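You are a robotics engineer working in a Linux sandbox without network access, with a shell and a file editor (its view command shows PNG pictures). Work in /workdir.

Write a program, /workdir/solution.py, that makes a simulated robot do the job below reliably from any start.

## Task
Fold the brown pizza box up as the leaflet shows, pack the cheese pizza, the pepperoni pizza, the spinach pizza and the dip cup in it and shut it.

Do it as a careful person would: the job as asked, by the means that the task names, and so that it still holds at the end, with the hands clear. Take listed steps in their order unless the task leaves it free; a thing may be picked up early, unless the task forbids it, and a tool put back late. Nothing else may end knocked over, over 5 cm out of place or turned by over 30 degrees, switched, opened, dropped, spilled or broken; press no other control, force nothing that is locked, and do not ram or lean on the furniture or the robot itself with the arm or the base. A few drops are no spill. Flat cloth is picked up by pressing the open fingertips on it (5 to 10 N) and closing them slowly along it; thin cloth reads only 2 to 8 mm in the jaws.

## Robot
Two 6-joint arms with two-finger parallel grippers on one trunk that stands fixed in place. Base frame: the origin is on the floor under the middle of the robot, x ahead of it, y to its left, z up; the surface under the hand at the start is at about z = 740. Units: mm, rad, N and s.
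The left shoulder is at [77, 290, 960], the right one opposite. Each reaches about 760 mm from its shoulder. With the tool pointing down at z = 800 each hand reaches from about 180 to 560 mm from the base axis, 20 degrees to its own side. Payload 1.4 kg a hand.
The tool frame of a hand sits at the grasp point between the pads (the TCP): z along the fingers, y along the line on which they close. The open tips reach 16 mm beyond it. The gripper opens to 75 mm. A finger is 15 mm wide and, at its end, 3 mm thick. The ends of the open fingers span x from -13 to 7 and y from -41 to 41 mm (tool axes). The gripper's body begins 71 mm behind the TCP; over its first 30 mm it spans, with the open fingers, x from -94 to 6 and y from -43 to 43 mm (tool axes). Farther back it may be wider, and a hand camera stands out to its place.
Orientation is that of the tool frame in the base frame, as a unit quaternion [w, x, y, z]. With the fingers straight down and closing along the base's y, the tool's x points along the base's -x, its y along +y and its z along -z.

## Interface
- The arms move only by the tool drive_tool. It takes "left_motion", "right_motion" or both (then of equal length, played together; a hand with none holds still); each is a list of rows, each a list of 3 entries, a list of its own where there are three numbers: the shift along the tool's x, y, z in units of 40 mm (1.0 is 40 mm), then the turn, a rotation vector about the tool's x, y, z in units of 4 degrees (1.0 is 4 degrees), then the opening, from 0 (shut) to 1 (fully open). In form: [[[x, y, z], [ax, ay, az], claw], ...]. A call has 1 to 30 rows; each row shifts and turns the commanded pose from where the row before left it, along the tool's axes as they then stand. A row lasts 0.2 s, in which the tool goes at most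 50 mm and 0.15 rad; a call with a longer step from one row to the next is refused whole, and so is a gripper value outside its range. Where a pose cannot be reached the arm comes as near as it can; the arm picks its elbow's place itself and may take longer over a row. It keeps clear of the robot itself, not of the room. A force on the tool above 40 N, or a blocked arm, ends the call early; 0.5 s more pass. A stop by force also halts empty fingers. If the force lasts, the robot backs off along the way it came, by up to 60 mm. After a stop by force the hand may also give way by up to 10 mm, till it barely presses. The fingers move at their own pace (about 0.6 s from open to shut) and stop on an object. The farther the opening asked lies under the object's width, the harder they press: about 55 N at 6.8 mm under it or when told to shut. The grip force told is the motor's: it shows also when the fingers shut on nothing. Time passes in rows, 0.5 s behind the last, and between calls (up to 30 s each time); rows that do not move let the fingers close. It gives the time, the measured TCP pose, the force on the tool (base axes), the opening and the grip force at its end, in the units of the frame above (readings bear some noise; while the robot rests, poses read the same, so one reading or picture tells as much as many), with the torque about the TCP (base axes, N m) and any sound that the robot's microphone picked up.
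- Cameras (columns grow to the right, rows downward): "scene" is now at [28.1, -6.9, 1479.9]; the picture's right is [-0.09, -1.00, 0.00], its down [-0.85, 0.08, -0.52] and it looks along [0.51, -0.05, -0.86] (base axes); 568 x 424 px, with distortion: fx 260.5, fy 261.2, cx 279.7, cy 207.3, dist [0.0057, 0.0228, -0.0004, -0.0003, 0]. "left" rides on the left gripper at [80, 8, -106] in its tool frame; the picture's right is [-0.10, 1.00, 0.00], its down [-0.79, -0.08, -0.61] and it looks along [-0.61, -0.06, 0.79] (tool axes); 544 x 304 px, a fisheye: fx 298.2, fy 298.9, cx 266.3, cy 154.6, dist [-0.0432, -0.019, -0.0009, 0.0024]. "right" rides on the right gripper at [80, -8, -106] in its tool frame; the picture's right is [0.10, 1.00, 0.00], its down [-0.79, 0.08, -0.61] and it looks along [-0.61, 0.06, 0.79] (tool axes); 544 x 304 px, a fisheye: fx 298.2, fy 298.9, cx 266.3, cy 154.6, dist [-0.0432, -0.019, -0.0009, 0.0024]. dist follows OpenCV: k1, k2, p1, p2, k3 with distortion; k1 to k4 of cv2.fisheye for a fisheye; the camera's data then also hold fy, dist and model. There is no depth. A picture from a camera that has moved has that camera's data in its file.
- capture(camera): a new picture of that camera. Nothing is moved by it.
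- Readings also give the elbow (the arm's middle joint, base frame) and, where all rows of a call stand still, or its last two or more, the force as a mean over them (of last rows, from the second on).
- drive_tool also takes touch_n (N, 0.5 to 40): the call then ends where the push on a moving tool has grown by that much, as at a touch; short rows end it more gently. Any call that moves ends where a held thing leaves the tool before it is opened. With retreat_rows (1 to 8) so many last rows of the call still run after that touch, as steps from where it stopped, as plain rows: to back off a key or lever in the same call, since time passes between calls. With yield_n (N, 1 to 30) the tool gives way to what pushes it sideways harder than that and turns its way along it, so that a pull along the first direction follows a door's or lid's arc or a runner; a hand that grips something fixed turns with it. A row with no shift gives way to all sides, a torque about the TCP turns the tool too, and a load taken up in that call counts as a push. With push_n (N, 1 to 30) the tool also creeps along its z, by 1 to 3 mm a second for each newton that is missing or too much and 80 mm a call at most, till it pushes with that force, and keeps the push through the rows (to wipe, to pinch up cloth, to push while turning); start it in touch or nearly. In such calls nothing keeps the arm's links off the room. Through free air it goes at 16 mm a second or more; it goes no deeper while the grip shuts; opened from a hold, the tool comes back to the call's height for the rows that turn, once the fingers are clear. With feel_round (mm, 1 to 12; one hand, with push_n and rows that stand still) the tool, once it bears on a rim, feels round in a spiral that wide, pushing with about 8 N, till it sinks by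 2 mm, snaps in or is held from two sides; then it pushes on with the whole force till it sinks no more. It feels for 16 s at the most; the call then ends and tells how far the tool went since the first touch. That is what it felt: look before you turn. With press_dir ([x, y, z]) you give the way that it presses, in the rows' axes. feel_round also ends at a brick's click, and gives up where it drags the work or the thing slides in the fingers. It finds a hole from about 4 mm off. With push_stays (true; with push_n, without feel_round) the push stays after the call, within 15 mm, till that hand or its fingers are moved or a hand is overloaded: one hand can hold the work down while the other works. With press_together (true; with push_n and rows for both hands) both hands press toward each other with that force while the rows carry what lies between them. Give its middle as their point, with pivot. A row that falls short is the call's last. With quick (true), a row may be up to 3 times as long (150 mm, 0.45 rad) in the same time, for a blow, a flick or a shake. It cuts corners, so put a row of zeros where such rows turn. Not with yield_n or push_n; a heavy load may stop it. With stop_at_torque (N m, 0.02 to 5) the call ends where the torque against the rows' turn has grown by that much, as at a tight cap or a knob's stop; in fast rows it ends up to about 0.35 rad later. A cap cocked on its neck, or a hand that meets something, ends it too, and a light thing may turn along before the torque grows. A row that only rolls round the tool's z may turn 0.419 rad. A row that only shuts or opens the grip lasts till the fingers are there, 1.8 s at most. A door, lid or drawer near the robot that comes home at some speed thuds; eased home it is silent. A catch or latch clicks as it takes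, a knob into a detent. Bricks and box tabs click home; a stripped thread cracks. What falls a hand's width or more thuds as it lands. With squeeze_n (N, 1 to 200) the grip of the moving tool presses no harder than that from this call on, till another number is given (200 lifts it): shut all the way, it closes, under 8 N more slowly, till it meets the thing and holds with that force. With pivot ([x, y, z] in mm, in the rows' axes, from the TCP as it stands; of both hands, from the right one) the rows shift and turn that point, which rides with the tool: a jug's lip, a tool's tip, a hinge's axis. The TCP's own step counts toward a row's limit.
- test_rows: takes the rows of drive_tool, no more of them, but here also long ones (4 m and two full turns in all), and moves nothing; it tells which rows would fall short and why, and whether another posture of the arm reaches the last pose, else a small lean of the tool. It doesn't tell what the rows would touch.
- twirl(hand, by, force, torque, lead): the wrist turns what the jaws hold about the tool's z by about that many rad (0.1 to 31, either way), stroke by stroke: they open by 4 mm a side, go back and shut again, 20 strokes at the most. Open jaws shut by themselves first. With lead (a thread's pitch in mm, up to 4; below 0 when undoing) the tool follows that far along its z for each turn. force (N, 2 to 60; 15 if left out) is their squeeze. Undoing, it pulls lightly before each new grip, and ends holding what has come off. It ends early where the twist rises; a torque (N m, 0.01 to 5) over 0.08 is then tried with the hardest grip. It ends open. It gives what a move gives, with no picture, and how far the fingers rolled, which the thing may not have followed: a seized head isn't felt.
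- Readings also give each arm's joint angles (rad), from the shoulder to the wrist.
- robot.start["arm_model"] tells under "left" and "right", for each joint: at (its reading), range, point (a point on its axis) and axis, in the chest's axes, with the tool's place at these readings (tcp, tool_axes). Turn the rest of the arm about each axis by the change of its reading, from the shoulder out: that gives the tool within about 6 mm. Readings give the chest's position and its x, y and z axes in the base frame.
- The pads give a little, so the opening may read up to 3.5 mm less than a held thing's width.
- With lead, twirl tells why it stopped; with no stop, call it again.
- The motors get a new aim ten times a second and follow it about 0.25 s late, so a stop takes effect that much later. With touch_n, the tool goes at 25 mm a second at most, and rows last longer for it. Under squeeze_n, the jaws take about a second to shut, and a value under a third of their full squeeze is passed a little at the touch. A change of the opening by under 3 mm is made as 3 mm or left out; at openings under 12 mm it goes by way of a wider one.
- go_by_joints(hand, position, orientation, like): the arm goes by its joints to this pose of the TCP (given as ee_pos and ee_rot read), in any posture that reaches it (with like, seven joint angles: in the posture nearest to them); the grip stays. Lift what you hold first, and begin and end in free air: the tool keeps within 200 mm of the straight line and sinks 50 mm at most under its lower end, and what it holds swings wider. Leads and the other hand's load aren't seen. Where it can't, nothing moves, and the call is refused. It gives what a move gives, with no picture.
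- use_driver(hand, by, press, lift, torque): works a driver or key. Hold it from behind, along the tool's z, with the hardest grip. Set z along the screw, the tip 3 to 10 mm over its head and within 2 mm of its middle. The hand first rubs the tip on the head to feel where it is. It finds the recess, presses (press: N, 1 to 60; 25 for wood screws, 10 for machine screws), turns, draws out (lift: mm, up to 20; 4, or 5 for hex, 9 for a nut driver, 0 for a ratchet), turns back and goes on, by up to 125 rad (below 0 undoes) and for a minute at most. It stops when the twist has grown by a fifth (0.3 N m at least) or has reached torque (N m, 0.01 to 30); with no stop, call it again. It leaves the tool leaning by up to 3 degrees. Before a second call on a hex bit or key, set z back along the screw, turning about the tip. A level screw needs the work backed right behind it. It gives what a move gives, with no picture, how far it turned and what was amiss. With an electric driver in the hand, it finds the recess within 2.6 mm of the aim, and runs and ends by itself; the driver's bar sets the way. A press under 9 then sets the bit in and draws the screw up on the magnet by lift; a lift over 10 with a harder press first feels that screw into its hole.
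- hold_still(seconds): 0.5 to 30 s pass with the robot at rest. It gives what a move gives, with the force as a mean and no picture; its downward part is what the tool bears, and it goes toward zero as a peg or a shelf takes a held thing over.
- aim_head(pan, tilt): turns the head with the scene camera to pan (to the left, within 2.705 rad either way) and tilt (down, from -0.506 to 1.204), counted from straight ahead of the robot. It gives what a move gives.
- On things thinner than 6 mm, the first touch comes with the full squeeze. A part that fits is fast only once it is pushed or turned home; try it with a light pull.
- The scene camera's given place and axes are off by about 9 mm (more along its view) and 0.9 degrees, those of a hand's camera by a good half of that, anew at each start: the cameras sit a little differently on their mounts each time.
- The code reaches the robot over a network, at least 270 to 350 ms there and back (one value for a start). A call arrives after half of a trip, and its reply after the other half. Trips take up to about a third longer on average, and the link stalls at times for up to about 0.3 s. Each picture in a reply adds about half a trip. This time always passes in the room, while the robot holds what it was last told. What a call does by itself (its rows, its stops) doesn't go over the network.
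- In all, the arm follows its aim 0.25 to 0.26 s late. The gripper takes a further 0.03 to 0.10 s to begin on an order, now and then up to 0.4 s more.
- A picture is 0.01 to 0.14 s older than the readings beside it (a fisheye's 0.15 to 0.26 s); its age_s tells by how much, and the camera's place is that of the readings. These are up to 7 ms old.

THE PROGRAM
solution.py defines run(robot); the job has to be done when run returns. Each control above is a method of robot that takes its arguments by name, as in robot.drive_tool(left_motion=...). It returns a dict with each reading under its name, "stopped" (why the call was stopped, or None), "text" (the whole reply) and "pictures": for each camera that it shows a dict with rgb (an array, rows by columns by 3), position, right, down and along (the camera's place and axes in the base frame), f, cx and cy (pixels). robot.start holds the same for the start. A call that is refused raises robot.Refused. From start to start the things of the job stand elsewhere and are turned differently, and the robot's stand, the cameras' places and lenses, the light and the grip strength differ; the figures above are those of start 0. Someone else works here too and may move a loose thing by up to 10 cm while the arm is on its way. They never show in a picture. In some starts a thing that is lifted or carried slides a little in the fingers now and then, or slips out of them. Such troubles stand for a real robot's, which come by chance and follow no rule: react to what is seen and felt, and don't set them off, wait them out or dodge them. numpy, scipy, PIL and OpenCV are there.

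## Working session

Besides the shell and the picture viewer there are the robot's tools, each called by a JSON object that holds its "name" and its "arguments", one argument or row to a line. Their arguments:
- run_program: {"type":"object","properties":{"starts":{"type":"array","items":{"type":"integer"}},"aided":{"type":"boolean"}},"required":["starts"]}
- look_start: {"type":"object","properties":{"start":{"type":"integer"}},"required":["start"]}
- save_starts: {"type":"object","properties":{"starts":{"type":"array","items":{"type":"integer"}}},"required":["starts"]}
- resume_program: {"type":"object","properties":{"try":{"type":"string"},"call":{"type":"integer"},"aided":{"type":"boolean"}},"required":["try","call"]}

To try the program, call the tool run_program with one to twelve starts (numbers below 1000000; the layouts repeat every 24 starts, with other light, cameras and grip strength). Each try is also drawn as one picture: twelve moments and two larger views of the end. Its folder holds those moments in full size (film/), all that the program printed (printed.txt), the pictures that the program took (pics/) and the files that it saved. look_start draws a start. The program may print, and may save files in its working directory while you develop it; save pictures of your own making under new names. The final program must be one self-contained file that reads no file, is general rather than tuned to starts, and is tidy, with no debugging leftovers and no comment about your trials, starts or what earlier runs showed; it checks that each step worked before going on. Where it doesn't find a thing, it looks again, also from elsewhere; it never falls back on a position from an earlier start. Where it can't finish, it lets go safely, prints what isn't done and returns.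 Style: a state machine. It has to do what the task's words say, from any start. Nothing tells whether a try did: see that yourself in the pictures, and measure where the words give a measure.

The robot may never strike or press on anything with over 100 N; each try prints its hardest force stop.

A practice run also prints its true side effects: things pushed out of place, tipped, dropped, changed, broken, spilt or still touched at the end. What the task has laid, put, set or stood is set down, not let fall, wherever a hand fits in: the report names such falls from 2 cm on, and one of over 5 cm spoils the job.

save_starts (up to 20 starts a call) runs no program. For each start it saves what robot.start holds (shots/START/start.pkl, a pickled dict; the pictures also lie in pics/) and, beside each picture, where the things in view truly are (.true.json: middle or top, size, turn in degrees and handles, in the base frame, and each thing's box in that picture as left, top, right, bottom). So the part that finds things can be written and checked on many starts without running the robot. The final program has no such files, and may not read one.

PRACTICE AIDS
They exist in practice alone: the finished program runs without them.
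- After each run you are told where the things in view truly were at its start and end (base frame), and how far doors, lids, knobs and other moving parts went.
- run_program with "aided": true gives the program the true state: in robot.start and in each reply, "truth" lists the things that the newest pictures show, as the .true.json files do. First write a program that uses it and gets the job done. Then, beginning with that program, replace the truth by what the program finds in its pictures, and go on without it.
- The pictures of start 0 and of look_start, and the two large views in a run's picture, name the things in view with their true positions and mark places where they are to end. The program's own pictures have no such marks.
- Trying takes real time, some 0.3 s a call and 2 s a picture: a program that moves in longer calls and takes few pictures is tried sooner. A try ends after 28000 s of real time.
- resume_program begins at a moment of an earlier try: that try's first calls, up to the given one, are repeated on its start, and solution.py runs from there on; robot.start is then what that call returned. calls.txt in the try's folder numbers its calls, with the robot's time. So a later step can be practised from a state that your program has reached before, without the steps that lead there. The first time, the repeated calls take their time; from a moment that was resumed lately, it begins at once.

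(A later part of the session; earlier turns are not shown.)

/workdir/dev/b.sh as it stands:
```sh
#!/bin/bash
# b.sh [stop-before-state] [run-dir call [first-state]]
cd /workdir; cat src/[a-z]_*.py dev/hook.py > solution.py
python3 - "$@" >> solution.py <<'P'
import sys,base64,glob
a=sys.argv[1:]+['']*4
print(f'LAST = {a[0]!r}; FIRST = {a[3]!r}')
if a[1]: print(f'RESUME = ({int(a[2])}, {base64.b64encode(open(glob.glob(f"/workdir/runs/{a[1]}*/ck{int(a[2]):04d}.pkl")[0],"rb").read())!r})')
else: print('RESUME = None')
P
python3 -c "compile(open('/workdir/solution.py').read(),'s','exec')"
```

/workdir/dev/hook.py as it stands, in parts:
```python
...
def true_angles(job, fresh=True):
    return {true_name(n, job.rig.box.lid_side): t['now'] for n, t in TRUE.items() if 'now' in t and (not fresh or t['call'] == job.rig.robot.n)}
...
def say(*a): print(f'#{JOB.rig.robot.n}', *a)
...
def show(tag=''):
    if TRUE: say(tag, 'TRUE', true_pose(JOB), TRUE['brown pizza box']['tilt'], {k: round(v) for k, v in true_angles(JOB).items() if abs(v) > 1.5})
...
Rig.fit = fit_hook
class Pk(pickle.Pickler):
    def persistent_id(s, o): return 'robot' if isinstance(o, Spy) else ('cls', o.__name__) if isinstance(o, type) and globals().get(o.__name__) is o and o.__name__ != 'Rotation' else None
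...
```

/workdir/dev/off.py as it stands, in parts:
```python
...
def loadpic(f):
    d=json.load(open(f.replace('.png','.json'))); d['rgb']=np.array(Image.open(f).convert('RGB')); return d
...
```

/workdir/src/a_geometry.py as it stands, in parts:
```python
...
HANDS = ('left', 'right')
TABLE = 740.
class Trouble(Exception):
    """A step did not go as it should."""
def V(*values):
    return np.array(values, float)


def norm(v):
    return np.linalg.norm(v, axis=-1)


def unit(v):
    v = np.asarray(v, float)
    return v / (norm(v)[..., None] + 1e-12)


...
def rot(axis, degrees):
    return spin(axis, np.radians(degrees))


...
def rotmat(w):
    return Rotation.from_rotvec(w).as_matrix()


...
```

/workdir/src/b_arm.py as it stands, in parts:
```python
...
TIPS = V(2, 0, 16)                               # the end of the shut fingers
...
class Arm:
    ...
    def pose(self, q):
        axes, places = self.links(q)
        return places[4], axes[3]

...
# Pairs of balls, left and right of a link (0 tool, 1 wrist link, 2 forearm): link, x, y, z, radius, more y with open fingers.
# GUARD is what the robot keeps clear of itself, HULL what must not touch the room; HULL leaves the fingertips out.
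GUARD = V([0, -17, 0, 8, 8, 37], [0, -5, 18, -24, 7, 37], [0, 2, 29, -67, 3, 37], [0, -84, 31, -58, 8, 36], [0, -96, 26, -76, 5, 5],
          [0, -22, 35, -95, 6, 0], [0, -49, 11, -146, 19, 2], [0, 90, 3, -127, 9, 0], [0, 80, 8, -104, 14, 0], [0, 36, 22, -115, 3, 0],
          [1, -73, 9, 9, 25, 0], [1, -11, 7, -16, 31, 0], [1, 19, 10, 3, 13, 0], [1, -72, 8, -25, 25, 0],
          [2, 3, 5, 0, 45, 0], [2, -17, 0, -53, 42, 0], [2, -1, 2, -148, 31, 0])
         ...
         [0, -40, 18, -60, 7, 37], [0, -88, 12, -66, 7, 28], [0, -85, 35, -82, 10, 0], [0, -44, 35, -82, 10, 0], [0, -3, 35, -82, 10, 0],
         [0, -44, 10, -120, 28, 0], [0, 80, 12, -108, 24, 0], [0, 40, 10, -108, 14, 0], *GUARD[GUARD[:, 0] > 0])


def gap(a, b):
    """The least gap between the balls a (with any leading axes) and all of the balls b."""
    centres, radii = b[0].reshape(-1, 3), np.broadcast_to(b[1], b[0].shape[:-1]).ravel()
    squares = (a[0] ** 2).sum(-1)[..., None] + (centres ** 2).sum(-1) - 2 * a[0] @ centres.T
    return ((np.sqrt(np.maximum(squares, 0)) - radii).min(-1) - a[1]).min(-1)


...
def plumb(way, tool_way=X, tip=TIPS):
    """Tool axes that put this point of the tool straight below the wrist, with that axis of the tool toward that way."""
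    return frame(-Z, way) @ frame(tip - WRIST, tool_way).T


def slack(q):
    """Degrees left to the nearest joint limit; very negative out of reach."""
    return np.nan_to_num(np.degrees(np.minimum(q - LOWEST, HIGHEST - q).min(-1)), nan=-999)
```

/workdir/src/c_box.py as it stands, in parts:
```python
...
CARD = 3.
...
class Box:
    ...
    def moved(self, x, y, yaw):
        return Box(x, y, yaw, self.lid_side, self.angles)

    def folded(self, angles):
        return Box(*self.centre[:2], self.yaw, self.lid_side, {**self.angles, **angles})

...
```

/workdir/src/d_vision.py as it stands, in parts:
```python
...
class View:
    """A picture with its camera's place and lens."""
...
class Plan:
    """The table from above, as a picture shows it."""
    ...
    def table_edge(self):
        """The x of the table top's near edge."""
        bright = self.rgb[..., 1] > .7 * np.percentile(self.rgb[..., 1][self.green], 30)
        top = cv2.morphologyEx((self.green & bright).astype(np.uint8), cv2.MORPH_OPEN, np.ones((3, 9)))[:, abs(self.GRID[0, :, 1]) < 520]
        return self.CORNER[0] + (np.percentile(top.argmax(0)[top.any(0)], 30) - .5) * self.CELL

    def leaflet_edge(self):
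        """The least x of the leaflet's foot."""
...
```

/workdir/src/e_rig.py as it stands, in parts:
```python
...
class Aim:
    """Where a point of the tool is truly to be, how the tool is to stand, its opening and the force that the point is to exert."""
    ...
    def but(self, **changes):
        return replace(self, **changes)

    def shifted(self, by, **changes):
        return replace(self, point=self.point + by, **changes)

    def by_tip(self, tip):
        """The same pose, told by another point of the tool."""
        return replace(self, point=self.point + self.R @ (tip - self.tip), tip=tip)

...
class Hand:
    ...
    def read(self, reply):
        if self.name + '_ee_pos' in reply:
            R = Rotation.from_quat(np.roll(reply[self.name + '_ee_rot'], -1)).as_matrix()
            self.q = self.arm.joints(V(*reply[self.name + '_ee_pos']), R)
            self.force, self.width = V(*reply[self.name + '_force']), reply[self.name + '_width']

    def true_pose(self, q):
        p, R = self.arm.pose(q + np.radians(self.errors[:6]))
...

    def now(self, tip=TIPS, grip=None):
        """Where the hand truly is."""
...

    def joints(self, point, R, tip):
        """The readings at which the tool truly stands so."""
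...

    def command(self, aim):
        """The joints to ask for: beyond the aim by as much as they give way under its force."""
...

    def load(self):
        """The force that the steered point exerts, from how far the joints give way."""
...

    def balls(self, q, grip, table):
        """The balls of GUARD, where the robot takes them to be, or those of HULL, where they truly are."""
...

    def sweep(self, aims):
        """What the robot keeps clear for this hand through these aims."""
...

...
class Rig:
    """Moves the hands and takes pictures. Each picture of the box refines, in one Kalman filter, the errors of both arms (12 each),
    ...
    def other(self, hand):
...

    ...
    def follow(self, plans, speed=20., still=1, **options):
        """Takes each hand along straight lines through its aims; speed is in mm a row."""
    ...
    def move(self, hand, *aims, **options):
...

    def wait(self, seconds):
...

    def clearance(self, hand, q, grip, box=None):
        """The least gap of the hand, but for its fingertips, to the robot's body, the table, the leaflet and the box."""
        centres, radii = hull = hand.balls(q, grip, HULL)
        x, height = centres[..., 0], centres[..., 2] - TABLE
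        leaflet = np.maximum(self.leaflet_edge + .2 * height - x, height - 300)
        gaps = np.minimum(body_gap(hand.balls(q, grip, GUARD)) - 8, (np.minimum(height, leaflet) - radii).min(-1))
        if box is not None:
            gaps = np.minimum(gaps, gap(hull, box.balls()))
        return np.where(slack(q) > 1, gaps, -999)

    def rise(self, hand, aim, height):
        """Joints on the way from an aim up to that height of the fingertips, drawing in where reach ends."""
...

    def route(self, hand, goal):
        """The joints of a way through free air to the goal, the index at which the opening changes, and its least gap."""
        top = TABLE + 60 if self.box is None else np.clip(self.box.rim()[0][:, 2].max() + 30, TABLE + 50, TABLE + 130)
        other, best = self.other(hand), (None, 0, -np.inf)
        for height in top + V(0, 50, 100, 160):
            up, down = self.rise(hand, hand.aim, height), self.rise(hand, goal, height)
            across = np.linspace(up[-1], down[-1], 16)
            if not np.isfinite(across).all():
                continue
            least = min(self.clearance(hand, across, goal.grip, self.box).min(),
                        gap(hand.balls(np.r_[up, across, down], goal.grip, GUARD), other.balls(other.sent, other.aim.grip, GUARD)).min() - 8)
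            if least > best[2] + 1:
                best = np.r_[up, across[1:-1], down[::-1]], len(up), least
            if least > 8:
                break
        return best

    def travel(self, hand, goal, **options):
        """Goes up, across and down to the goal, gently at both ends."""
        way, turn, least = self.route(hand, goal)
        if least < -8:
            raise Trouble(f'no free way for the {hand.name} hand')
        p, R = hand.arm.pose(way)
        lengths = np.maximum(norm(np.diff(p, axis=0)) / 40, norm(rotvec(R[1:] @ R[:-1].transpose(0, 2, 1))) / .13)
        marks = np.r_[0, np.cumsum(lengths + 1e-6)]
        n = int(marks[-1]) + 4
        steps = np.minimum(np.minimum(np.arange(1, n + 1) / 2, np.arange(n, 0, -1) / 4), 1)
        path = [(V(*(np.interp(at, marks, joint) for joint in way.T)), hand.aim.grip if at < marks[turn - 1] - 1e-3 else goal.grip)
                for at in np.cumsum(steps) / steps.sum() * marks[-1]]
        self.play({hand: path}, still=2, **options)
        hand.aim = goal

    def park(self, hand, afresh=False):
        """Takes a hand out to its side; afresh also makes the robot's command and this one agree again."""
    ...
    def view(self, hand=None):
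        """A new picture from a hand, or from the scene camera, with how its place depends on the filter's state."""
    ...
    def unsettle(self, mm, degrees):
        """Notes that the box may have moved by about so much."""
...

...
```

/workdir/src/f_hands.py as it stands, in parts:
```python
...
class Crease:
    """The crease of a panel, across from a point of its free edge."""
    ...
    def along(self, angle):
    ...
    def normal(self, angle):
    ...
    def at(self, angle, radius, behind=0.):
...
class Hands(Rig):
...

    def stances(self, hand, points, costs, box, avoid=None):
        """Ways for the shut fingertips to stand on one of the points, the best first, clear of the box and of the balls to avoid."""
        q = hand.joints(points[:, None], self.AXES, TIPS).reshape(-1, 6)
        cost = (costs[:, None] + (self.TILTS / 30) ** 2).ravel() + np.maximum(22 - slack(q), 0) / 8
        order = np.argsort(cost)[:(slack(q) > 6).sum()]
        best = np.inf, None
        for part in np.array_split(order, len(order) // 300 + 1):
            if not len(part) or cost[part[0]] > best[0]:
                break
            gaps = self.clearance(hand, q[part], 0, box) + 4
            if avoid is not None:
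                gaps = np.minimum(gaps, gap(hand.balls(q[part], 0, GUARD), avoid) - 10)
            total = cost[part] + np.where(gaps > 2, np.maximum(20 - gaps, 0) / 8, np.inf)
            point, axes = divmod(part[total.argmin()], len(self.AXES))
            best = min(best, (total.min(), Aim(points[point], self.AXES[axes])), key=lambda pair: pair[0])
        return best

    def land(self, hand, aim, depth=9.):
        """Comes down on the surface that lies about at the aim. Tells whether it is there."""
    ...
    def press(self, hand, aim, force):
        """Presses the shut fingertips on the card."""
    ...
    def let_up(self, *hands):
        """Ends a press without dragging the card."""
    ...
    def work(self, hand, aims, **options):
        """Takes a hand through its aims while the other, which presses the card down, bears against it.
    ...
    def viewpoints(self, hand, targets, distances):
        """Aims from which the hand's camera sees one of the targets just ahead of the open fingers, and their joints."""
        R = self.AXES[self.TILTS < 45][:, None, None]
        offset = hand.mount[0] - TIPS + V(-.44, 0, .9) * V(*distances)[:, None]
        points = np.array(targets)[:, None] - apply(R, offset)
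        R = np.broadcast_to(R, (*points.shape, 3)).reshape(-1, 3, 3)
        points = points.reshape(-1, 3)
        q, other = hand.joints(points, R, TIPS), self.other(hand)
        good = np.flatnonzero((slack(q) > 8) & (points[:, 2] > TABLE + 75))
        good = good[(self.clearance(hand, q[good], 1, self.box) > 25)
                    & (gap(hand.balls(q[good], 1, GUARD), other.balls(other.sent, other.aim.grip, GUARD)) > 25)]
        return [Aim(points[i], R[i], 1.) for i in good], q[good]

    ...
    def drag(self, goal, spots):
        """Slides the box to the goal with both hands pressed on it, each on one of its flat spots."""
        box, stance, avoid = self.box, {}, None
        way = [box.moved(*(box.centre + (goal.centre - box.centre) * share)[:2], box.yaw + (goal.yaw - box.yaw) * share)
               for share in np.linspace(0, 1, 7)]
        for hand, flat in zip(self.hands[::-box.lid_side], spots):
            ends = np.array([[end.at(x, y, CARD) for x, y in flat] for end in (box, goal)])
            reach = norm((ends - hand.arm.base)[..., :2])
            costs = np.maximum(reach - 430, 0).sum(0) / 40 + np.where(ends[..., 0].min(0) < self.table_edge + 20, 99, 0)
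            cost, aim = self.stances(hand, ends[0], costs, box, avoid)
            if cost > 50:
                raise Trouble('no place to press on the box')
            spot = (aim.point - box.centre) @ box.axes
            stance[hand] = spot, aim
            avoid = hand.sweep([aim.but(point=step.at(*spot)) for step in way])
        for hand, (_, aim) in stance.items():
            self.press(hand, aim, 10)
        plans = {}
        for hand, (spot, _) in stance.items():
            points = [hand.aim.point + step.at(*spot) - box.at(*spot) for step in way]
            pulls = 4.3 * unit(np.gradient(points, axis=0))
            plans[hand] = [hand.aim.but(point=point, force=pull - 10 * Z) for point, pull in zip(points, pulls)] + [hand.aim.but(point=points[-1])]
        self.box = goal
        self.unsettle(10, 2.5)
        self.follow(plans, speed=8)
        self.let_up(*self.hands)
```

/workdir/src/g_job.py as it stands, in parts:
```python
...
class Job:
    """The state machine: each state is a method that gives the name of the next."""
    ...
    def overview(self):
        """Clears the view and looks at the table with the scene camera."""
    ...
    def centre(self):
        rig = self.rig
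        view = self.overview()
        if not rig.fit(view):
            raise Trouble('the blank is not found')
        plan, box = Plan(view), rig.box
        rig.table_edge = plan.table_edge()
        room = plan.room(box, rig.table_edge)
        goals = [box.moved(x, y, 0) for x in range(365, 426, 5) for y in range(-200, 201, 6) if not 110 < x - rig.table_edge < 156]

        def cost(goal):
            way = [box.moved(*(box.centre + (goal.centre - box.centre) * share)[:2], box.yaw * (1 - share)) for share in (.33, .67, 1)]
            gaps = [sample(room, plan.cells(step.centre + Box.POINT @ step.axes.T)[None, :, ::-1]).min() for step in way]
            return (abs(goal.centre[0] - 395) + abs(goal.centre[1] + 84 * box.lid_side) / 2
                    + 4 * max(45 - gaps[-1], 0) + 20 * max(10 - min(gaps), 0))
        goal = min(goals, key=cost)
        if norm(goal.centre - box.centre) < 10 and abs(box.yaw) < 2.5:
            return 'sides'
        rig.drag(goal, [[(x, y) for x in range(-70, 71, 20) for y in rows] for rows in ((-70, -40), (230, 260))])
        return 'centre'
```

View /workdir/runs/030_start4/film.png

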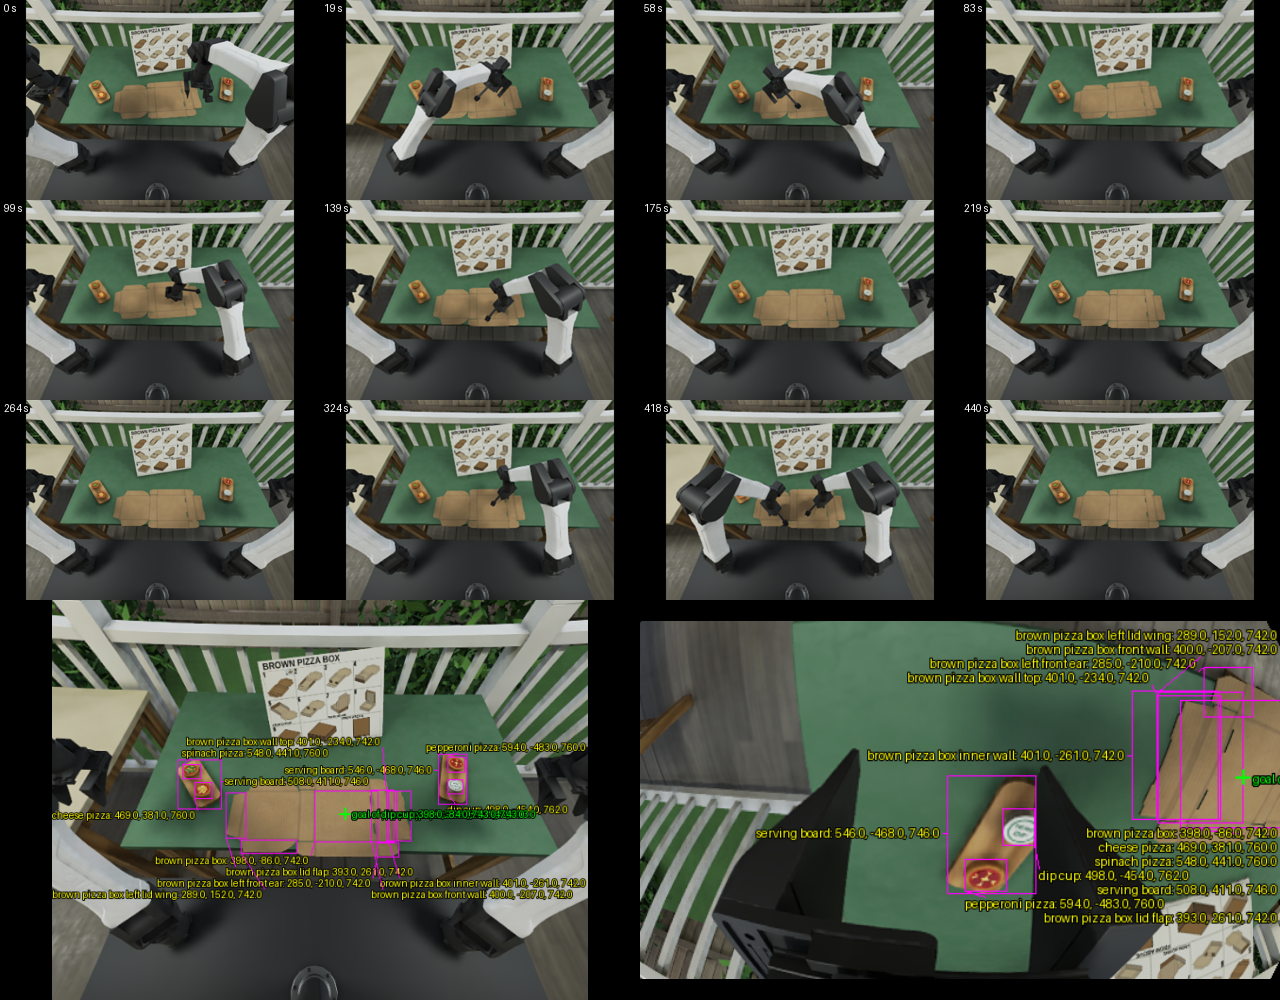

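```bash
cd /workdir; ls runs/030*/ runs/030*/pics | head -70 | tr '\n' ' '; python3 - <<'P'
s=open('/workdir/dev/hook.py').read()
s=s.replace("class Pk(","""_follow = Rig.follow
def follow_hook(self, plans, *a, **k):
    try: _follow(self, plans, *a, **k)
    finally:
        who = sys._getframe(1); who = who.f_back if who.f_code.co_name in ('move', 'work') else who
        for hand in plans:
            b = self.box; now = hand.now(hand.aim.tip)
            print(f'#{self.robot.n}', who.f_code.co_name, hand.name[0], 'aim', (hand.aim.point - b.centre) @ b.axes, 'off', (now.point - hand.aim.point) @ b.axes, 'f', hand.aim.force @ b.axes, 'load', hand.load() @ b.axes, 'F', hand.force @ b.axes, 'w', hand.width, *[l for l in self.robot.last['text'].split('\\n') if 'sound' in l or 'click' in l], file=self.robot.log, flush=True)
Rig.follow = follow_hook
class Pk(""",1)
open('/workdir/dev/hook.py','w').write(s)
s=open('/workdir/src/f_hands.py').read()
s=s.replace("""for point, pull in zip(points, pulls)] + [hand.aim.but(point=points[-1])]
        self.box = goal
        self.unsettle(10, 2.5)
        self.follow(plans, speed=8)
""","""for point, pull in zip(points, pulls)]
        self.box = goal
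        self.unsettle(10, 2.5)
        self.follow(plans, speed=8, still=2)
        for _ in range(2):
            lags = {hand: (aims[-1].point - hand.now().point) * [1, 1, 0] for hand, aims in plans.items()}
            self.follow({hand: [hand.aim.shifted(lag + 2 * unit(lag))] for hand, lag in lags.items()}, speed=6, still=2)
        self.follow({hand: [aims[-1].but(force=-10 * Z)] for hand, aims in plans.items()}, speed=8)
""")
s+='''
    def brace(self, worker, aims, spots, boxes):
        """The cost and the aim of the best press for the other hand while the worker goes through its aims."""
        holder = self.other(worker)
        points = np.array([self.box.at(x, y, CARD) for x, y in spots])
        start = max(aims, key=lambda aim: norm(aim.force[:2]))
        off_line = np.degrees(np.arccos(np.clip(unit((points - start.point)[:, :2]) @ unit(start.force[:2]), -1, 1)))
        costs = (off_line / 16) ** 2 + norm(points - start.point) / 150 + np.where((points[:, 0] < self.table_edge + 15) | (off_line > 33), 99, 0)
        panels = np.concatenate([box.balls()[0] for box in boxes]), 2.
        return self.stances(holder, points, costs, panels, worker.sweep(aims))

    def strain(self, hand, aims):
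        """How awkward these aims are for a hand; endless where it cannot go through them."""
        q = np.array([hand.joints(aim.point, aim.R, aim.tip) for aim in aims])
        if slack(q).min() < 2 or min(slack(hand.command(aim)) for aim in aims) < -3:
            return np.inf
        room = min(self.clearance(hand, joints, aim.grip) for joints, aim in zip(q, aims))
        return np.inf if room < -1 else max(20 - slack(q).min(), 0) / 8 + max(6 - room, 0) / 4

    def lift_aims(self, crease, sign, lean, push=15., upto=50):
        """The outer finger of the open hand bears on a flat panel's edge and takes it up by friction."""
        tip = V(4, 37.5 * sign, 16)
        aim = Aim(crease.at(0, crease.width) - Z * CARD / 2, lean @ plumb(crease.out, sign * Y, tip), 1., tip)
        return [aim.shifted(8 * crease.out), aim.but(force=-push * crease.out)] + [
            aim.shifted(crease.width * (crease.along(a) - crease.out), force=push * (.47 * crease.normal(a) - crease.along(a)))
            for a in np.linspace(5, upto, 10)]

    def push_aims(self, crease, R, start, end, stiffness):
        """The shut fingertips come in under a raised panel and push it over."""
        radius = crease.width - 12
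        aims = [Aim(crease.at(a, radius, 4), R, force=crease.normal(a) * stiffness * (a - start + 10) / radius)
                for a in np.linspace(start, end, int((end - start) / 7) + 2)]
        outside = aims[0].point + crease.out * 26
        return [Aim(V(*outside[:2], max(outside[2] - 8, TABLE + 7)), R)] + aims
'''
s=s.replace("def stances(self, hand, points, costs, box, avoid=None):","def stances(self, hand, points, costs, panels, avoid=None):").replace("clear of the box and of the balls to avoid","clear of the panels' balls and of the balls to avoid").replace("self.clearance(hand, q[part], 0, box) + 4","self.clearance(hand, q[part], 0, panels) + 4").replace("self.clearance(hand, q[good], 1, self.box)","self.clearance(hand, q[good], 1, self.box.balls())").replace("costs, box, avoid)","costs, box.balls(), avoid)")
open('/workdir/src/f_hands.py','w').write(s)
s=open('/workdir/src/e_rig.py').read()
s=s.replace("def clearance(self, hand, q, grip, box=None):","def clearance(self, hand, q, grip, panels=None):").replace("""        if box is not None:
            gaps = np.minimum(gaps, gap(hull, box.balls()))""","""        if panels is not None:
            gaps = np.minimum(gaps, gap(hull, panels))""").replace("the leaflet and the box.","the leaflet and the panels' balls.").replace("self.clearance(hand, across, goal.grip, self.box).min()","self.clearance(hand, across, goal.grip, self.box and self.box.balls()).min()")
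open('/workdir/src/e_rig.py','w').write(s)
P
cat >> src/g_job.py <<'E'

    def raise_panel(self, name, edges, spots, angle, stiffness):
        """Lifts a flat panel at one of these points of its edge and bends it over, while the other hand presses on one of the spots."""
        rig, options = self.rig, []
        boxes = [rig.box.folded({name: a}) for a in (45, 90, angle)]
        for hand, edge, sign, tilt in itertools.product(rig.hands, edges, (1, -1), (0, 10, 20)):
            crease = Crease(rig.box, name, V(*edge, 0))
            radial = unit((crease.foot - hand.arm.base) * [1, 1, 0])
            lean = rot(np.cross(radial, Z), tilt)
            lift = rig.lift_aims(crease, sign, lean)
            push = rig.push_aims(crease, lean @ plumb(crease.out, sign * Y), 28, angle, stiffness)
            options.append((rig.strain(hand, lift + push) + (tilt / 12) ** 2, hand, crease, lift, push))
        best = np.inf,
        for cost, hand, crease, lift, push in sorted(options, key=lambda option: option[0])[:10]:
            if cost < best[0]:
                more, stance = rig.brace(hand, lift[::2] + push[::2], spots, boxes)
                best = min(best, (cost + more, hand, crease, lift, push, stance), key=lambda option: option[0])
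        if best[0] > 50:
            raise Trouble(f'no way to raise the {name}')
        _, hand, crease, lift, push, stance = best
        holder = rig.other(hand)
        say(name, best[0], hand.name, (crease.foot - rig.box.centre) @ rig.box.axes, lift[0].R[:, 2].round(2).tolist(), 'holder', (stance.point - rig.box.centre) @ rig.box.axes, stance.R[:, 2].round(2).tolist())
        rig.park(holder)
        rig.travel(hand, lift[0].shifted(20 * Z))
        rig.press(holder, stance, 26)
        rig.land(hand, lift[0], 6)
        drop = hand.aim.point - lift[0].point
        rig.work(hand, [aim.shifted(drop) for aim in lift[1:2]], speed=3)
        rig.work(hand, [aim.shifted(drop) for aim in lift[2:]], speed=5)
        rig.view(hand); show('lifted')
        rig.work(hand, [hand.aim.shifted(10 * crease.out, force=0 * Z), hand.aim.shifted(32 * crease.out, force=0 * Z)], speed=10)
        rig.view(hand); show('let go')
        rig.move(hand, hand.aim.but(grip=0.).by_tip(TIPS).shifted(37 * crease.out), push[0])
        rig.work(hand, push[1:], speed=6, still=2)
        rig.view(hand); show('over')
        rig.wait(15)
        rig.work(hand, [aim.but(force=aim.force * max(1 - k / 3, 0)) for k, aim in enumerate(push[:len(push) // 3:-1])], speed=10)
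        rig.move(hand, hand.aim.shifted(12 * crease.out + 40 * Z))
        rig.let_up(holder)
        rig.unsettle(3, 1)
        self.inspect(name)

    def inspect(self, name):
        rig = self.rig
        self.overview(); show('rest')
        rig.box.angles.update(true_angles(self, False))
        rig.box = rig.box.moved(*true_pose(self) + V(-2.8, 1.4, 0))

    def sides(self):
        for name, sign in (('far side', 1), ('near side', -1)):
            self.raise_panel(name, [(140 * sign, y) for y in (-60, -30, 0, 30, 60)], [(x * sign, y) for x in range(-70, 31, 20) for y in range(-80, 81, 20)], 140, 2.9)
        return 'front_ears'
E
dev/b.sh front_ears 030 43
```

```text
runs/030_start4/: calls.txt ck0005.pkl ck0043.pkl ck0064.pkl ck0086.pkl ck0107.pkl ck0129.pkl ck0150.pkl ck0172.pkl ck0194.pkl ck0215.pkl ck0218.pkl detail.txt film film.png pics printed.txt solution.py view0008.pkl view0011.pkl view0014.pkl view0017.pkl view0020.pkl view0023.pkl view0027.pkl view0030.pkl view0033.pkl view0036.pkl view0039.pkl view0042.pkl view0044.pkl view0067.pkl view0089.pkl view0110.pkl view0132.pkl view0153.pkl view0175.pkl view0197.pkl view0218.pkl  runs/030_start4/pics: 000_left.json 000_left.png 000_right.json 000_right.png 000_scene.json 000_scene.png 006_scene.json 006_scene.png 010_left.json 010_left.png 014_left.json 014_left.png 018_left.json 018_left.png 021_left.json 021_left.png 025_left.json 025_left.png 029_left.json 029_left.png 035_right.json 035_right.png 039_right.json 039_right.png 042_right.json 042_right.png 046_right.json 046_right.png 
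```

{"name": "resume_program", "arguments": {
  "try": "030_start4",
  "call": 43,
  "aided": true
}}

```text
start 4: the program ran to its end; ended at 200 s after 55 calls; force stops 0; side effects: none; picture: runs/031_start4/film.png
truly, at the start (base frame, mm): brown pizza box middle [466.0, -72.0, 741.0], turned 5.0 degrees; cheese pizza middle [469.0, 381.0, 760.0], turned -53.0 degrees; brown pizza box inside top [466.0, -70.0, 743.0], turned 5.0 degrees; pepperoni pizza middle [594.0, -483.0, 760.0], turned 113.0 degrees; spinach pizza middle [548.0, 441.0, 760.0], turned 27.0 degrees; dip cup middle [498.0, -454.0, 762.0], turned 73.0 degrees; brown pizza box left front ear middle [362.0, -204.0, 741.0], turned to -0.0 degrees (shut 90.0, open 0.0); brown pizza box left side middle [351.0, -82.0, 741.0], turned to 0.0 degrees (shut 90.0, open 0.0); brown pizza box front wall middle [477.0, -192.0, 741.0], turned to -0.0 degrees (shut 90.0, open 0.0); brown pizza box wall top middle [479.0, -219.0, 741.0], turned to -0.0 degrees (shut 90.0, open 0.0); brown pizza box inner wall middle [482.0, -246.0, 741.0], turned to 0.0 degrees (shut 90.0, open 0.0); brown pizza box left back ear middle [340.0, 37.0, 741.0], turned to 0.0 degrees (shut 90.0, open 0.0); brown pizza box right front ear middle [592.0, -183.0, 741.0], turned to -0.0 degrees (shut 90.0, open 0.0); brown pizza box back wall middle [454.0, 49.0, 741.0], turned to -0.0 degrees (shut 90.0, open 0.0); brown pizza box right side middle [581.0, -61.0, 741.0], turned to 0.0 degrees (shut 90.0, open 0.0); brown pizza box lid flap middle [433.0, 274.0, 741.0], turned to 0.0 degrees (shut 90.0, open 0.0)
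truly, at the end (base frame, mm): brown pizza box middle [397.0, -86.0, 742.0], turned 1.0 degrees; cheese pizza middle [469.0, 381.0, 760.0], turned -53.0 degrees; brown pizza box inside top [397.0, -85.0, 743.0], turned 1.0 degrees; pepperoni pizza middle [594.0, -483.0, 760.0], turned 113.0 degrees; spinach pizza middle [548.0, 441.0, 760.0], turned 27.0 degrees; dip cup middle [498.0, -454.0, 762.0], turned 73.0 degrees; brown pizza box right side middle [513.0, -84.0, 742.0], turned to 0.1 degrees (shut 90.0, open 0.0); brown pizza box right front ear middle [516.0, -206.0, 742.0], turned to 0.0 degrees (shut 90.0, open 0.0); brown pizza box front wall middle [400.0, -207.0, 742.0], turned to 0.0 degrees (shut 90.0, open 0.0); brown pizza box left side middle [282.0, -89.0, 742.0], turned to 0.0 degrees (shut 90.0, open 0.0); brown pizza box wall top middle [401.0, -235.0, 742.0], turned to -0.0 degrees (shut 90.0, open 0.0); brown pizza box back wall middle [394.0, 34.0, 742.0], turned to -0.0 degrees (shut 90.0, open 0.0); brown pizza box inner wall middle [401.0, -261.0, 742.0], turned to -0.0 degrees (shut 90.0, open 0.0); brown pizza box left front ear middle [285.0, -212.0, 742.0], turned to 0.0 degrees (shut 90.0, open 0.0); brown pizza box right back ear middle [510.0, 36.0, 742.0], turned to 0.0 degrees (shut 90.0, open 0.0); brown pizza box left back ear middle [279.0, 31.0, 742.0], turned to 0.0 degrees (shut 90.0, open 0.0)
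truly, parts that move: brown pizza box left front ear turns from 90 (shut) to 0 (open) degrees: -0 at the start, -0 to -0 on the way, 0 at the end; brown pizza box left side turns from 90 (shut) to 0 (open) degrees: 0 at the start, 0 to 0 on the way, 0 at the end; brown pizza box front wall turns from 90 (shut) to 0 (open) degrees: -0 at the start, -0 to -0 on the way, 0 at the end; brown pizza box wall top turns from 90 (shut) to 0 (open) degrees: -0 at the start, -0 to -0 on the way, -0 at the end; brown pizza box inner wall turns from 90 (shut) to 0 (open) degrees: 0 at the start, 0 to 0 on the way, -0 at the end; brown pizza box left back ear turns from 90 (shut) to 0 (open) degrees: 0 at the start, 0 to 0 on the way, 0 at the end; brown pizza box right front ear turns from 90 (shut) to 0 (open) degrees: -0 at the start, -0 to -0 on the way, 0 at the end; brown pizza box back wall turns from 90 (shut) to 0 (open) degrees: -0 at the start, -0 to -0 on the way, -0 at the end
#44 fit scene 0.96 [463.7 -70.5   5.1] err [-2.3  1.5  0.1]
#67 == next centre t=126.3
#70 fit scene 0.94 [399.8 -84.3   1.7] err [-4.2 -0.3 -0.3]
#93 == next centre t=176.8
#96 fit scene 0.95 [393.5 -85.6   1.1] err [-3.5  0.4  0.1]
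#96 == next sides t=185.7
#96 far side 2.0329936432615296 right [ 91.5 -60.    1.5] [-0.19, 0.25, -0.95] holder [-50. -60.   3.] [0.17, -0.42, -0.89]
Traceback (most recent call last):
  File "solution.py", line 806, in press
    self.travel(hand, aim.shifted(16 * Z))
    ~~~~~~~~~~~^^^^^^^^^^^^^^^^^^^^^^^^^^^
  File "solution.py", line 686, in travel
    self.play({hand: path}, still=2, **options)
    ~~~~~~~~~^^^^^^^^^^^^^^^^^^^^^^^^^^^^^^^^^^
  File "solution.py", line 615, in play
    raise Trouble(f'a move ended early: {reply["stopped"] or reply["text"]}')
<run_path>.Trouble: a move ended early: clock: 199.4
left_ee_pos: [383.2, -116.0, 823.0]
left_ee_rot: [0.238, 0.671, 0.699, -0.071]
left_force: [-1.4, 2.4, 2.2]
left_moment: [0.05, 0.02, 0.01]
left_width: 0.0
left_finger_force: 37.5
left_joint angles: [0.939, 0.796, 0.0, 1.389, 0.457, 1.517, -0.576]
left_elbow: [183.1, 132.0, 1145.2]
left hand out of reach, approached as far as the arm can: row 23 (row 23: the arm would meet the other arm; short by 37.0 mm and 0.07 rad)
right_ee_pos: [510.4, -142.6, 788.8]
right_ee_rot: [0.033, -0.691, 0.701, 0.173]
right_force: [-7.0, -1.9, 1.4]
right_moment: [-0.1, 0.07, 0.02]
right_width: 75.0
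right_finger_force: 0.1
right_joint angles: [0.304, 1.183, 0.0, 0.74, 1.321, 1.23, -1.272]
right_elbow: [312.0, -221.0, 1060.0]
left joints allow a turn about the tool's z of: [0.0, -2.618]
chest position: [-0.1, 0.1, 960.0]
chest axes: [[1.0, 0.0, 0.0], [0.0, 1.0, 0.0], [0.0, 0.0, 1.0]]
head pan, tilt: [0.019, 1.035]
```

```bash
cd /workdir; head -30 runs/031*/detail.txt; python3 - <<'P'
exec(open('/workdir/dev/off.py').read())
v=View(loadpic('/workdir/runs/030_start4/pics/006_scene.png'))
pl=Plan(v); print(pl.table_edge(), pl.leaflet_edge())
P
```

```text
#46 land r aim [-30. -40.   9.] off [-1.5 -1.   1.9] f [0. 0. 0.] load [ 0.7  0.5 -4.2] F [-0.7  0.4  2.6] w 0.0
#47 land r aim [-30. -40.   3.] off [-1.1 -1.2  2.3] f [0. 0. 0.] load [ 0.6  0.6 -4.7] F [-0.5 -0.1  3.3] w 0.0
#48 land r aim [-30.  -40.    1.5] off [-1.7 -1.   2.1] f [0. 0. 0.] load [ 0.7  0.5 -4.4] F [-2.4 -1.   1.9] w 0.0
#49 land r aim [-30. -40.   0.] off [-1.3 -1.   2.2] f [0. 0. 0.] load [ 0.6  0.5 -4.5] F [-1.8 -0.   1.3] w 0.0
#50 land r aim [-30.  -40.   -1.5] off [-1.5 -1.1  2.3] f [0. 0. 0.] load [ 0.8  0.6 -5. ] F [-1.6  0.   3.9] w 0.0
#51 land r aim [-30. -40.  -3.] off [-1.6 -0.7  3.6] f [0. 0. 0.] load [ 1.   0.6 -7.3] F [-3.3 -0.7  5.2] w 0.0
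#52 land r aim [-30.  -40.   -4.5] off [-1.9 -1.2  4.9] f [0. 0. 0.] load [  1.4   1.  -10.2] F [-1.3  0.5  8.2] w 0.0
#53 press r aim [-30.  -40.    0.4] off [-2.  -0.8  0.3] f [ 0.  0. -6.] load [ 0.5  0.3 -7.2] F [-3.4 -1.7  7.5] w 0.0
#54 press r aim [-30.  -40.    0.7] off [-2.2 -1.  -0.4] f [  0.   0. -10.] load [ 0.3  0.1 -9.7] F [-3.9 -1.3  7.9] w 0.0
#55 press r aim [-30.  -40.    0.3] off [-2.2 -1.1  0. ] f [  0.   0. -10.] load [  0.3   0.2 -10.5] F [-3.5 -1.5  8.9] w 0.0
#57 land l aim [-70. 230.   9.] off [-1.7 -0.8  1.4] f [0. 0. 0.] load [ 1.4  0.1 -4.9] F [ 0.2 -0.6  3.1] w 0.0
#58 land l aim [-70. 230.   3.] off [-1.9 -0.2  2. ] f [0. 0. 0.] load [ 1.6 -0.1 -6.6] F [0.  0.  4.5] w 0.0
#59 land l aim [-70.  230.    1.5] off [-2.4 -0.6  3. ] f [0. 0. 0.] load [  2.1  -0.1 -10. ] F [-2.   1.4  7.4] w 0.0
#60 press l aim [-70.  230.    4.5] off [-2.2 -0.2  0.2] f [ 0.  0. -6.] load [ 0.6  0.2 -7.1] F [ 0.4 -0.4  5.9] w 0.0
#61 press l aim [-70.  230.    4.7] off [-2.4 -0.3 -0.6] f [  0.   0. -10.] load [ 0.1  0.4 -8.4] F [ 2.9 -1.9 11. ] w 0.0
#62 press l aim [-70.  230.    4.1] off [-2.4 -0.2 -0.1] f [  0.   0. -10.] load [  0.4   0.3 -10. ] F [-0.3 -0.1 10.1] w 0.0
#63 drag r aim [-30.  -40.    0.3] off [ 7.9  0.6 -0.3] f [ -4.2  -0.7 -10. ] load [-6.8 -0.9 -5.5] F [7.2 0.1 7.8] w 0.0
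#63 drag l aim [-70.  230.    4.1] off [ 8.7 -0.9 -0.4] f [ -4.2  -0.7 -10. ] load [-7.3 -1.1 -4. ] F [ 6.5  1.1 11.6] w 0.0
#64 drag r aim [-39.9 -40.7   0.3] off [ 7.1  0.6 -0.1] f [ -4.2  -0.7 -10. ] load [-6.5 -0.9 -6.1] F [ 5.7 -0.2  9.5] w 0.0
#64 drag l aim [-80.7 231.1   4.1] off [ 7.1 -2.6  0. ] f [ -4.2  -0.7 -10. ] load [-6.8 -0.2 -5.4] F [ 5.7 -0.9  8.4] w 0.0
#65 drag r aim [-35.1 -40.5   0.3] off [ 2.5 -0.6 -0.4] f [ -4.2  -0.7 -10. ] load [-5.6 -0.9 -7. ] F [ 0.3  0.2 10.4] w 0.0
#65 drag l aim [-75.3 233.4   4.1] off [ 1.8 -4.2 -0.2] f [ -4.2  -0.7 -10. ] load [-5.1  1.  -6.7] F [0.4 1.5 9.4] w 0.0
#66 drag r aim [-30.  -40.    0.3] off [ 1.  -1.1  0.3] f [  0.   0. -10.] load [ -0.5   0.3 -10.7] F [-3.4 -1.1  8.3] w 0.0
#66 drag l aim [-70.  230.    4.1] off [-0.5 -0.6  0.3] f [  0.   0. -10.] load [  0.    0.4 -10.3] F [ 1.9 -0.8 10.4] w 0.0
#67 let_up l aim [-70.  230.   34.1] off [-0.1 -0.8 -1.3] f [0. 0. 0.] load [-0.5  0.5  5.4] F [-0.2 -0.3 -3.2] w 0.0
#67 let_up r aim [-30.  -40.   30.3] off [ 0.  -1.2 -1.5] f [0. 0. 0.] load [-0.4  0.2  4. ] F [ 0.5  0.4 -2.9] w 0.0
#72 land r aim [ 30. -40.   9.] off [-2.5  1.2  3.2] f [0. 0. 0.] load [ 1.3 -0.1 -7.1] F [-0.4  0.6  3.1] w 0.0
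#73 land r aim [ 30. -40.   3.] off [-2.2  1.5  3.5] f [0. 0. 0.] load [ 1.2 -0.2 -7.3] F [ 0.2 -0.3  1.6] w 0.0
#74 land r aim [ 30.  -40.    1.5] off [-2.8  0.7  3.1] f [0. 0. 0.] load [ 1.2 -0.1 -6.8] F [-2.3 -0.8  2.2] w 0.0
#75 land r aim [ 30. -40.   0.] off [-2.9  0.5  2.8] f [0. 0. 0.] load [ 1.1 -0.1 -6.3] F [-2.9 -1.2  2.4] w 0.0
282.0 652.0
```

```bash
cd /workdir; cat > dev/fake.py <<'E'
exec(open('/workdir/dev/off.py').read())
import io
class Fake:
    """Kinematic stand-in: goes where it is told."""
    def __init__(s): s.n=0; s.t=0; s.start=start(4); s.job=None; s.worst=99
    def bind(s,job):
        s.job=job; s.pose={h.name:h.arm.pose(h.sent) for h in job.rig.hands}; s.grip={h.name:h.aim.grip for h in job.rig.hands}
    def reply(s):
        r={'stopped':None,'text':'','clock':s.t}
        for h in s.job.rig.hands:
            p,R=s.pose[h.name]; r[h.name+'_ee_pos']=p; r[h.name+'_ee_rot']=np.roll(Rotation.from_matrix(R).as_quat(),1); r[h.name+'_width']=max(75*s.grip[h.name],2.5)
            pt,Rt=h.true_pose(h.arm.joints(p,R)); low=min((pt+Rt@V(2,y*s.grip[h.name],16))[2] for y in (-37.5,37.5)); r[h.name+'_force']=[0,0,8 if low<742 else 0]
        return r
    def drive_tool(s,**k):
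        s.n+=1; n=max(len(v) for a,v in k.items() if a.endswith('_motion')); s.t+=.2*n+.85
        for i in range(n):
            for h in HANDS:
                if h+'_motion' in k:
                    d,w,g=k[h+'_motion'][i]; p,R=s.pose[h]; assert norm(V(*d))*40<=50 and norm(np.radians(V(*w)*4))<=.15,(d,w)
                    s.pose[h]=(p+R@V(*d)*40,R@rotmat(np.radians(V(*w)*4))); s.grip[h]=g
            b=[h.balls(h.arm.joints(*s.pose[h.name]),s.grip[h.name],GUARD) for h in s.job.rig.hands]; g=gap(*b)
            if g<9: print('   guard',s.n,i,round(g))
        return s.reply()
    def hold_still(s,seconds): s.n+=1; s.t+=seconds; return s.reply()
    def go_by_joints(s,hand,position,orientation): s.n+=1; return s.reply()
def load(run,call):
    fake=Fake()
    class Un(pickle.Unpickler):
        def persistent_load(s,k): return fake if k=='robot' else globals()[k[1]]
    job,state,TR=Un(open(glob.glob(f'/workdir/runs/{run}*/ck{call:04d}.pkl')[0],'rb')).load(); fake.bind(job); return job,state
def say(*a): print(*a)
def show(*a): pass
Rig.view=lambda s,h=None: None
E
cat > /tmp/t.py <<'E'
exec(open('/workdir/dev/fake.py').read())
job,state=load('031',96)
def insp(s,name): s.overview(); s.rig.box.angles[name]=85
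Job.inspect=insp
t=time.time(); job.sides(); print(job.rig.robot.t,job.rig.robot.n,time.time()-t)
E
python3 /tmp/t.py
```

```text
far side 2.0329936432615296 right [ 91.5 -60.    1.5] [-0.19, 0.25, -0.95] holder [-50. -60.   3.] [0.17, -0.42, -0.89]
   guard 2 21 8Traceback (most recent call last):
  File "/tmp/t.py", line 5, in <module>
    t=time.time(); job.sides(); print(job.rig.robot.t,job.rig.robot.n,time.time()-t)
                   ~~~~~~~~~^^
  File "<string>", line 109, in sides
  File "<string>", line 91, in raise_panel
  File "<string>", line 165, in move
  File "<string>", line 160, in follow
  File "<string>", line 133, in play
Trouble: a pose is out of reach
```

```bash
cd /workdir; python3 - <<'P'
s=open('/workdir/src/e_rig.py').read()
a=s.index("    def route(self"); b=s.index("    def travel(")
s=s[:a]+'''    def route(self, hand, goal):
        """The joints of a way through free air to the goal, the index at which the opening changes, and its least gap."""
        other, side, best = self.other(hand), hand.arm.side, (None, 0, -np.inf)
        beside, panels = other.balls(other.sent, other.aim.grip, GUARD), self.box and self.box.balls()
        for height, swing in sorted(itertools.product((50, 80, 115, 160, 220, 290), (0, .15, .3, .5)), key=lambda way: way[0] + 400 * way[1]):
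            up, down = self.rise(hand, hand.aim, TABLE + height), self.rise(hand, goal, TABLE + height)
            ends = [q + np.eye(6)[0] * side * np.clip(.8 - side * q[0], 0, swing) for q in (up[-1], down[-1])]
            across = np.r_[np.linspace(up[-1], ends[0], 5), np.linspace(*ends, 24)[1:-1], np.linspace(ends[1], down[-1], 5)]
            if not np.isfinite(across).all():
                continue
            tips = hand.balls(across, goal.grip, ENDS)
            least = min(self.clearance(hand, across, goal.grip, panels).min(), tips[0][..., 2].min() - TABLE - 30,
                        gap(tips, panels).min() - 4 if panels else np.inf,
                        gap(hand.balls(np.r_[across, down], goal.grip, GUARD), beside).min() - 12,
                        gap(hand.balls(np.array(up[1:]), hand.aim.grip, GUARD), beside).min() - 8)
            if least > best[2] + 1:
                best = np.r_[up, across[1:-1], down[::-1]], len(up), least
            if least > 8:
                break
        return best

'''+s[b:]
s=s.replace("if least < -8:","if least < -3:")
open('/workdir/src/e_rig.py','w').write(s)
s=open('/workdir/src/b_arm.py').read()
s=s.replace("*GUARD[GUARD[:, 0] > 0])\n","*GUARD[GUARD[:, 0] > 0])\nENDS = V([0, 0, 2, 11, 6, 37], [0, -10, 2, 4, 6, 37])\n").replace("HULL leaves the fingertips out.","HULL leaves out the fingers' ENDS.")
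open('/workdir/src/b_arm.py','w').write(s)
s=open('/workdir/src/f_hands.py').read()
s=s.replace("""        outside = aims[0].point + crease.out * 26
        return [Aim(V(*outside[:2], max(outside[2] - 8, TABLE + 7)), R)] + aims""","""        return [Aim(crease.at(0, crease.width + 9) + height * Z, R) for height in (40, 7)] + aims""")
s=s.replace("lag + 2 * unit(lag)","lag + 4 * unit(lag)").replace("self.follow({hand: [aims[-1].but(force=-10 * Z)] for hand, aims in plans.items()}, speed=8)","self.follow({hand: [hand.aim.but(point=hand.now().point, force=-10 * Z)] for hand in plans}, speed=8)")
open('/workdir/src/f_hands.py','w').write(s)
s=open('/workdir/src/g_job.py').read()
s=s.replace("hand.aim.shifted(10 * crease.out, force=0 * Z), hand.aim.shifted(32 * crease.out, force=0 * Z)","hand.aim.shifted(8 * crease.out, force=0 * Z), hand.aim.shifted(25 * crease.out, force=0 * Z)")
s=s.replace("rig.move(hand, hand.aim.but(grip=0.).by_tip(TIPS).shifted(37 * crease.out), push[0])\n        rig.work(hand, push[1:]","rig.move(hand, *push[:2], speed=10)\n        rig.work(hand, push[2:]")
s=s.replace(" if not 110 < x - rig.table_edge < 156]","]").replace("+ 4 * max(45 - gaps[-1], 0)","+ 6 * max(23 - abs(goal.centre[0] - rig.table_edge - 133), 0) + 4 * max(45 - gaps[-1], 0)")
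s=s.replace("if norm(goal.centre - box.centre) < 10 and abs(box.yaw) < 2.5:","if cost(box) < cost(goal) + 20 and abs(box.yaw) < 3:")
open('/workdir/src/g_job.py','w').write(s)
P
python3 /tmp/t.py
```

```text
far side 2.0329936432615296 right [ 91.5 -60.    1.5] [-0.19, 0.25, -0.95] holder [-50. -60.   3.] [0.17, -0.42, -0.89]
near side 2.2904060883932553 left [-91.5  60.    1.5] [0.19, -0.25, -0.95] holder [10. 40.  3.] [-0.33, 0.57, -0.75]
149.25000000000003 43 14.403582572937012
```

```bash
cd /workdir; dev/b.sh front_ears 031 96
```

```text
(no output)
```

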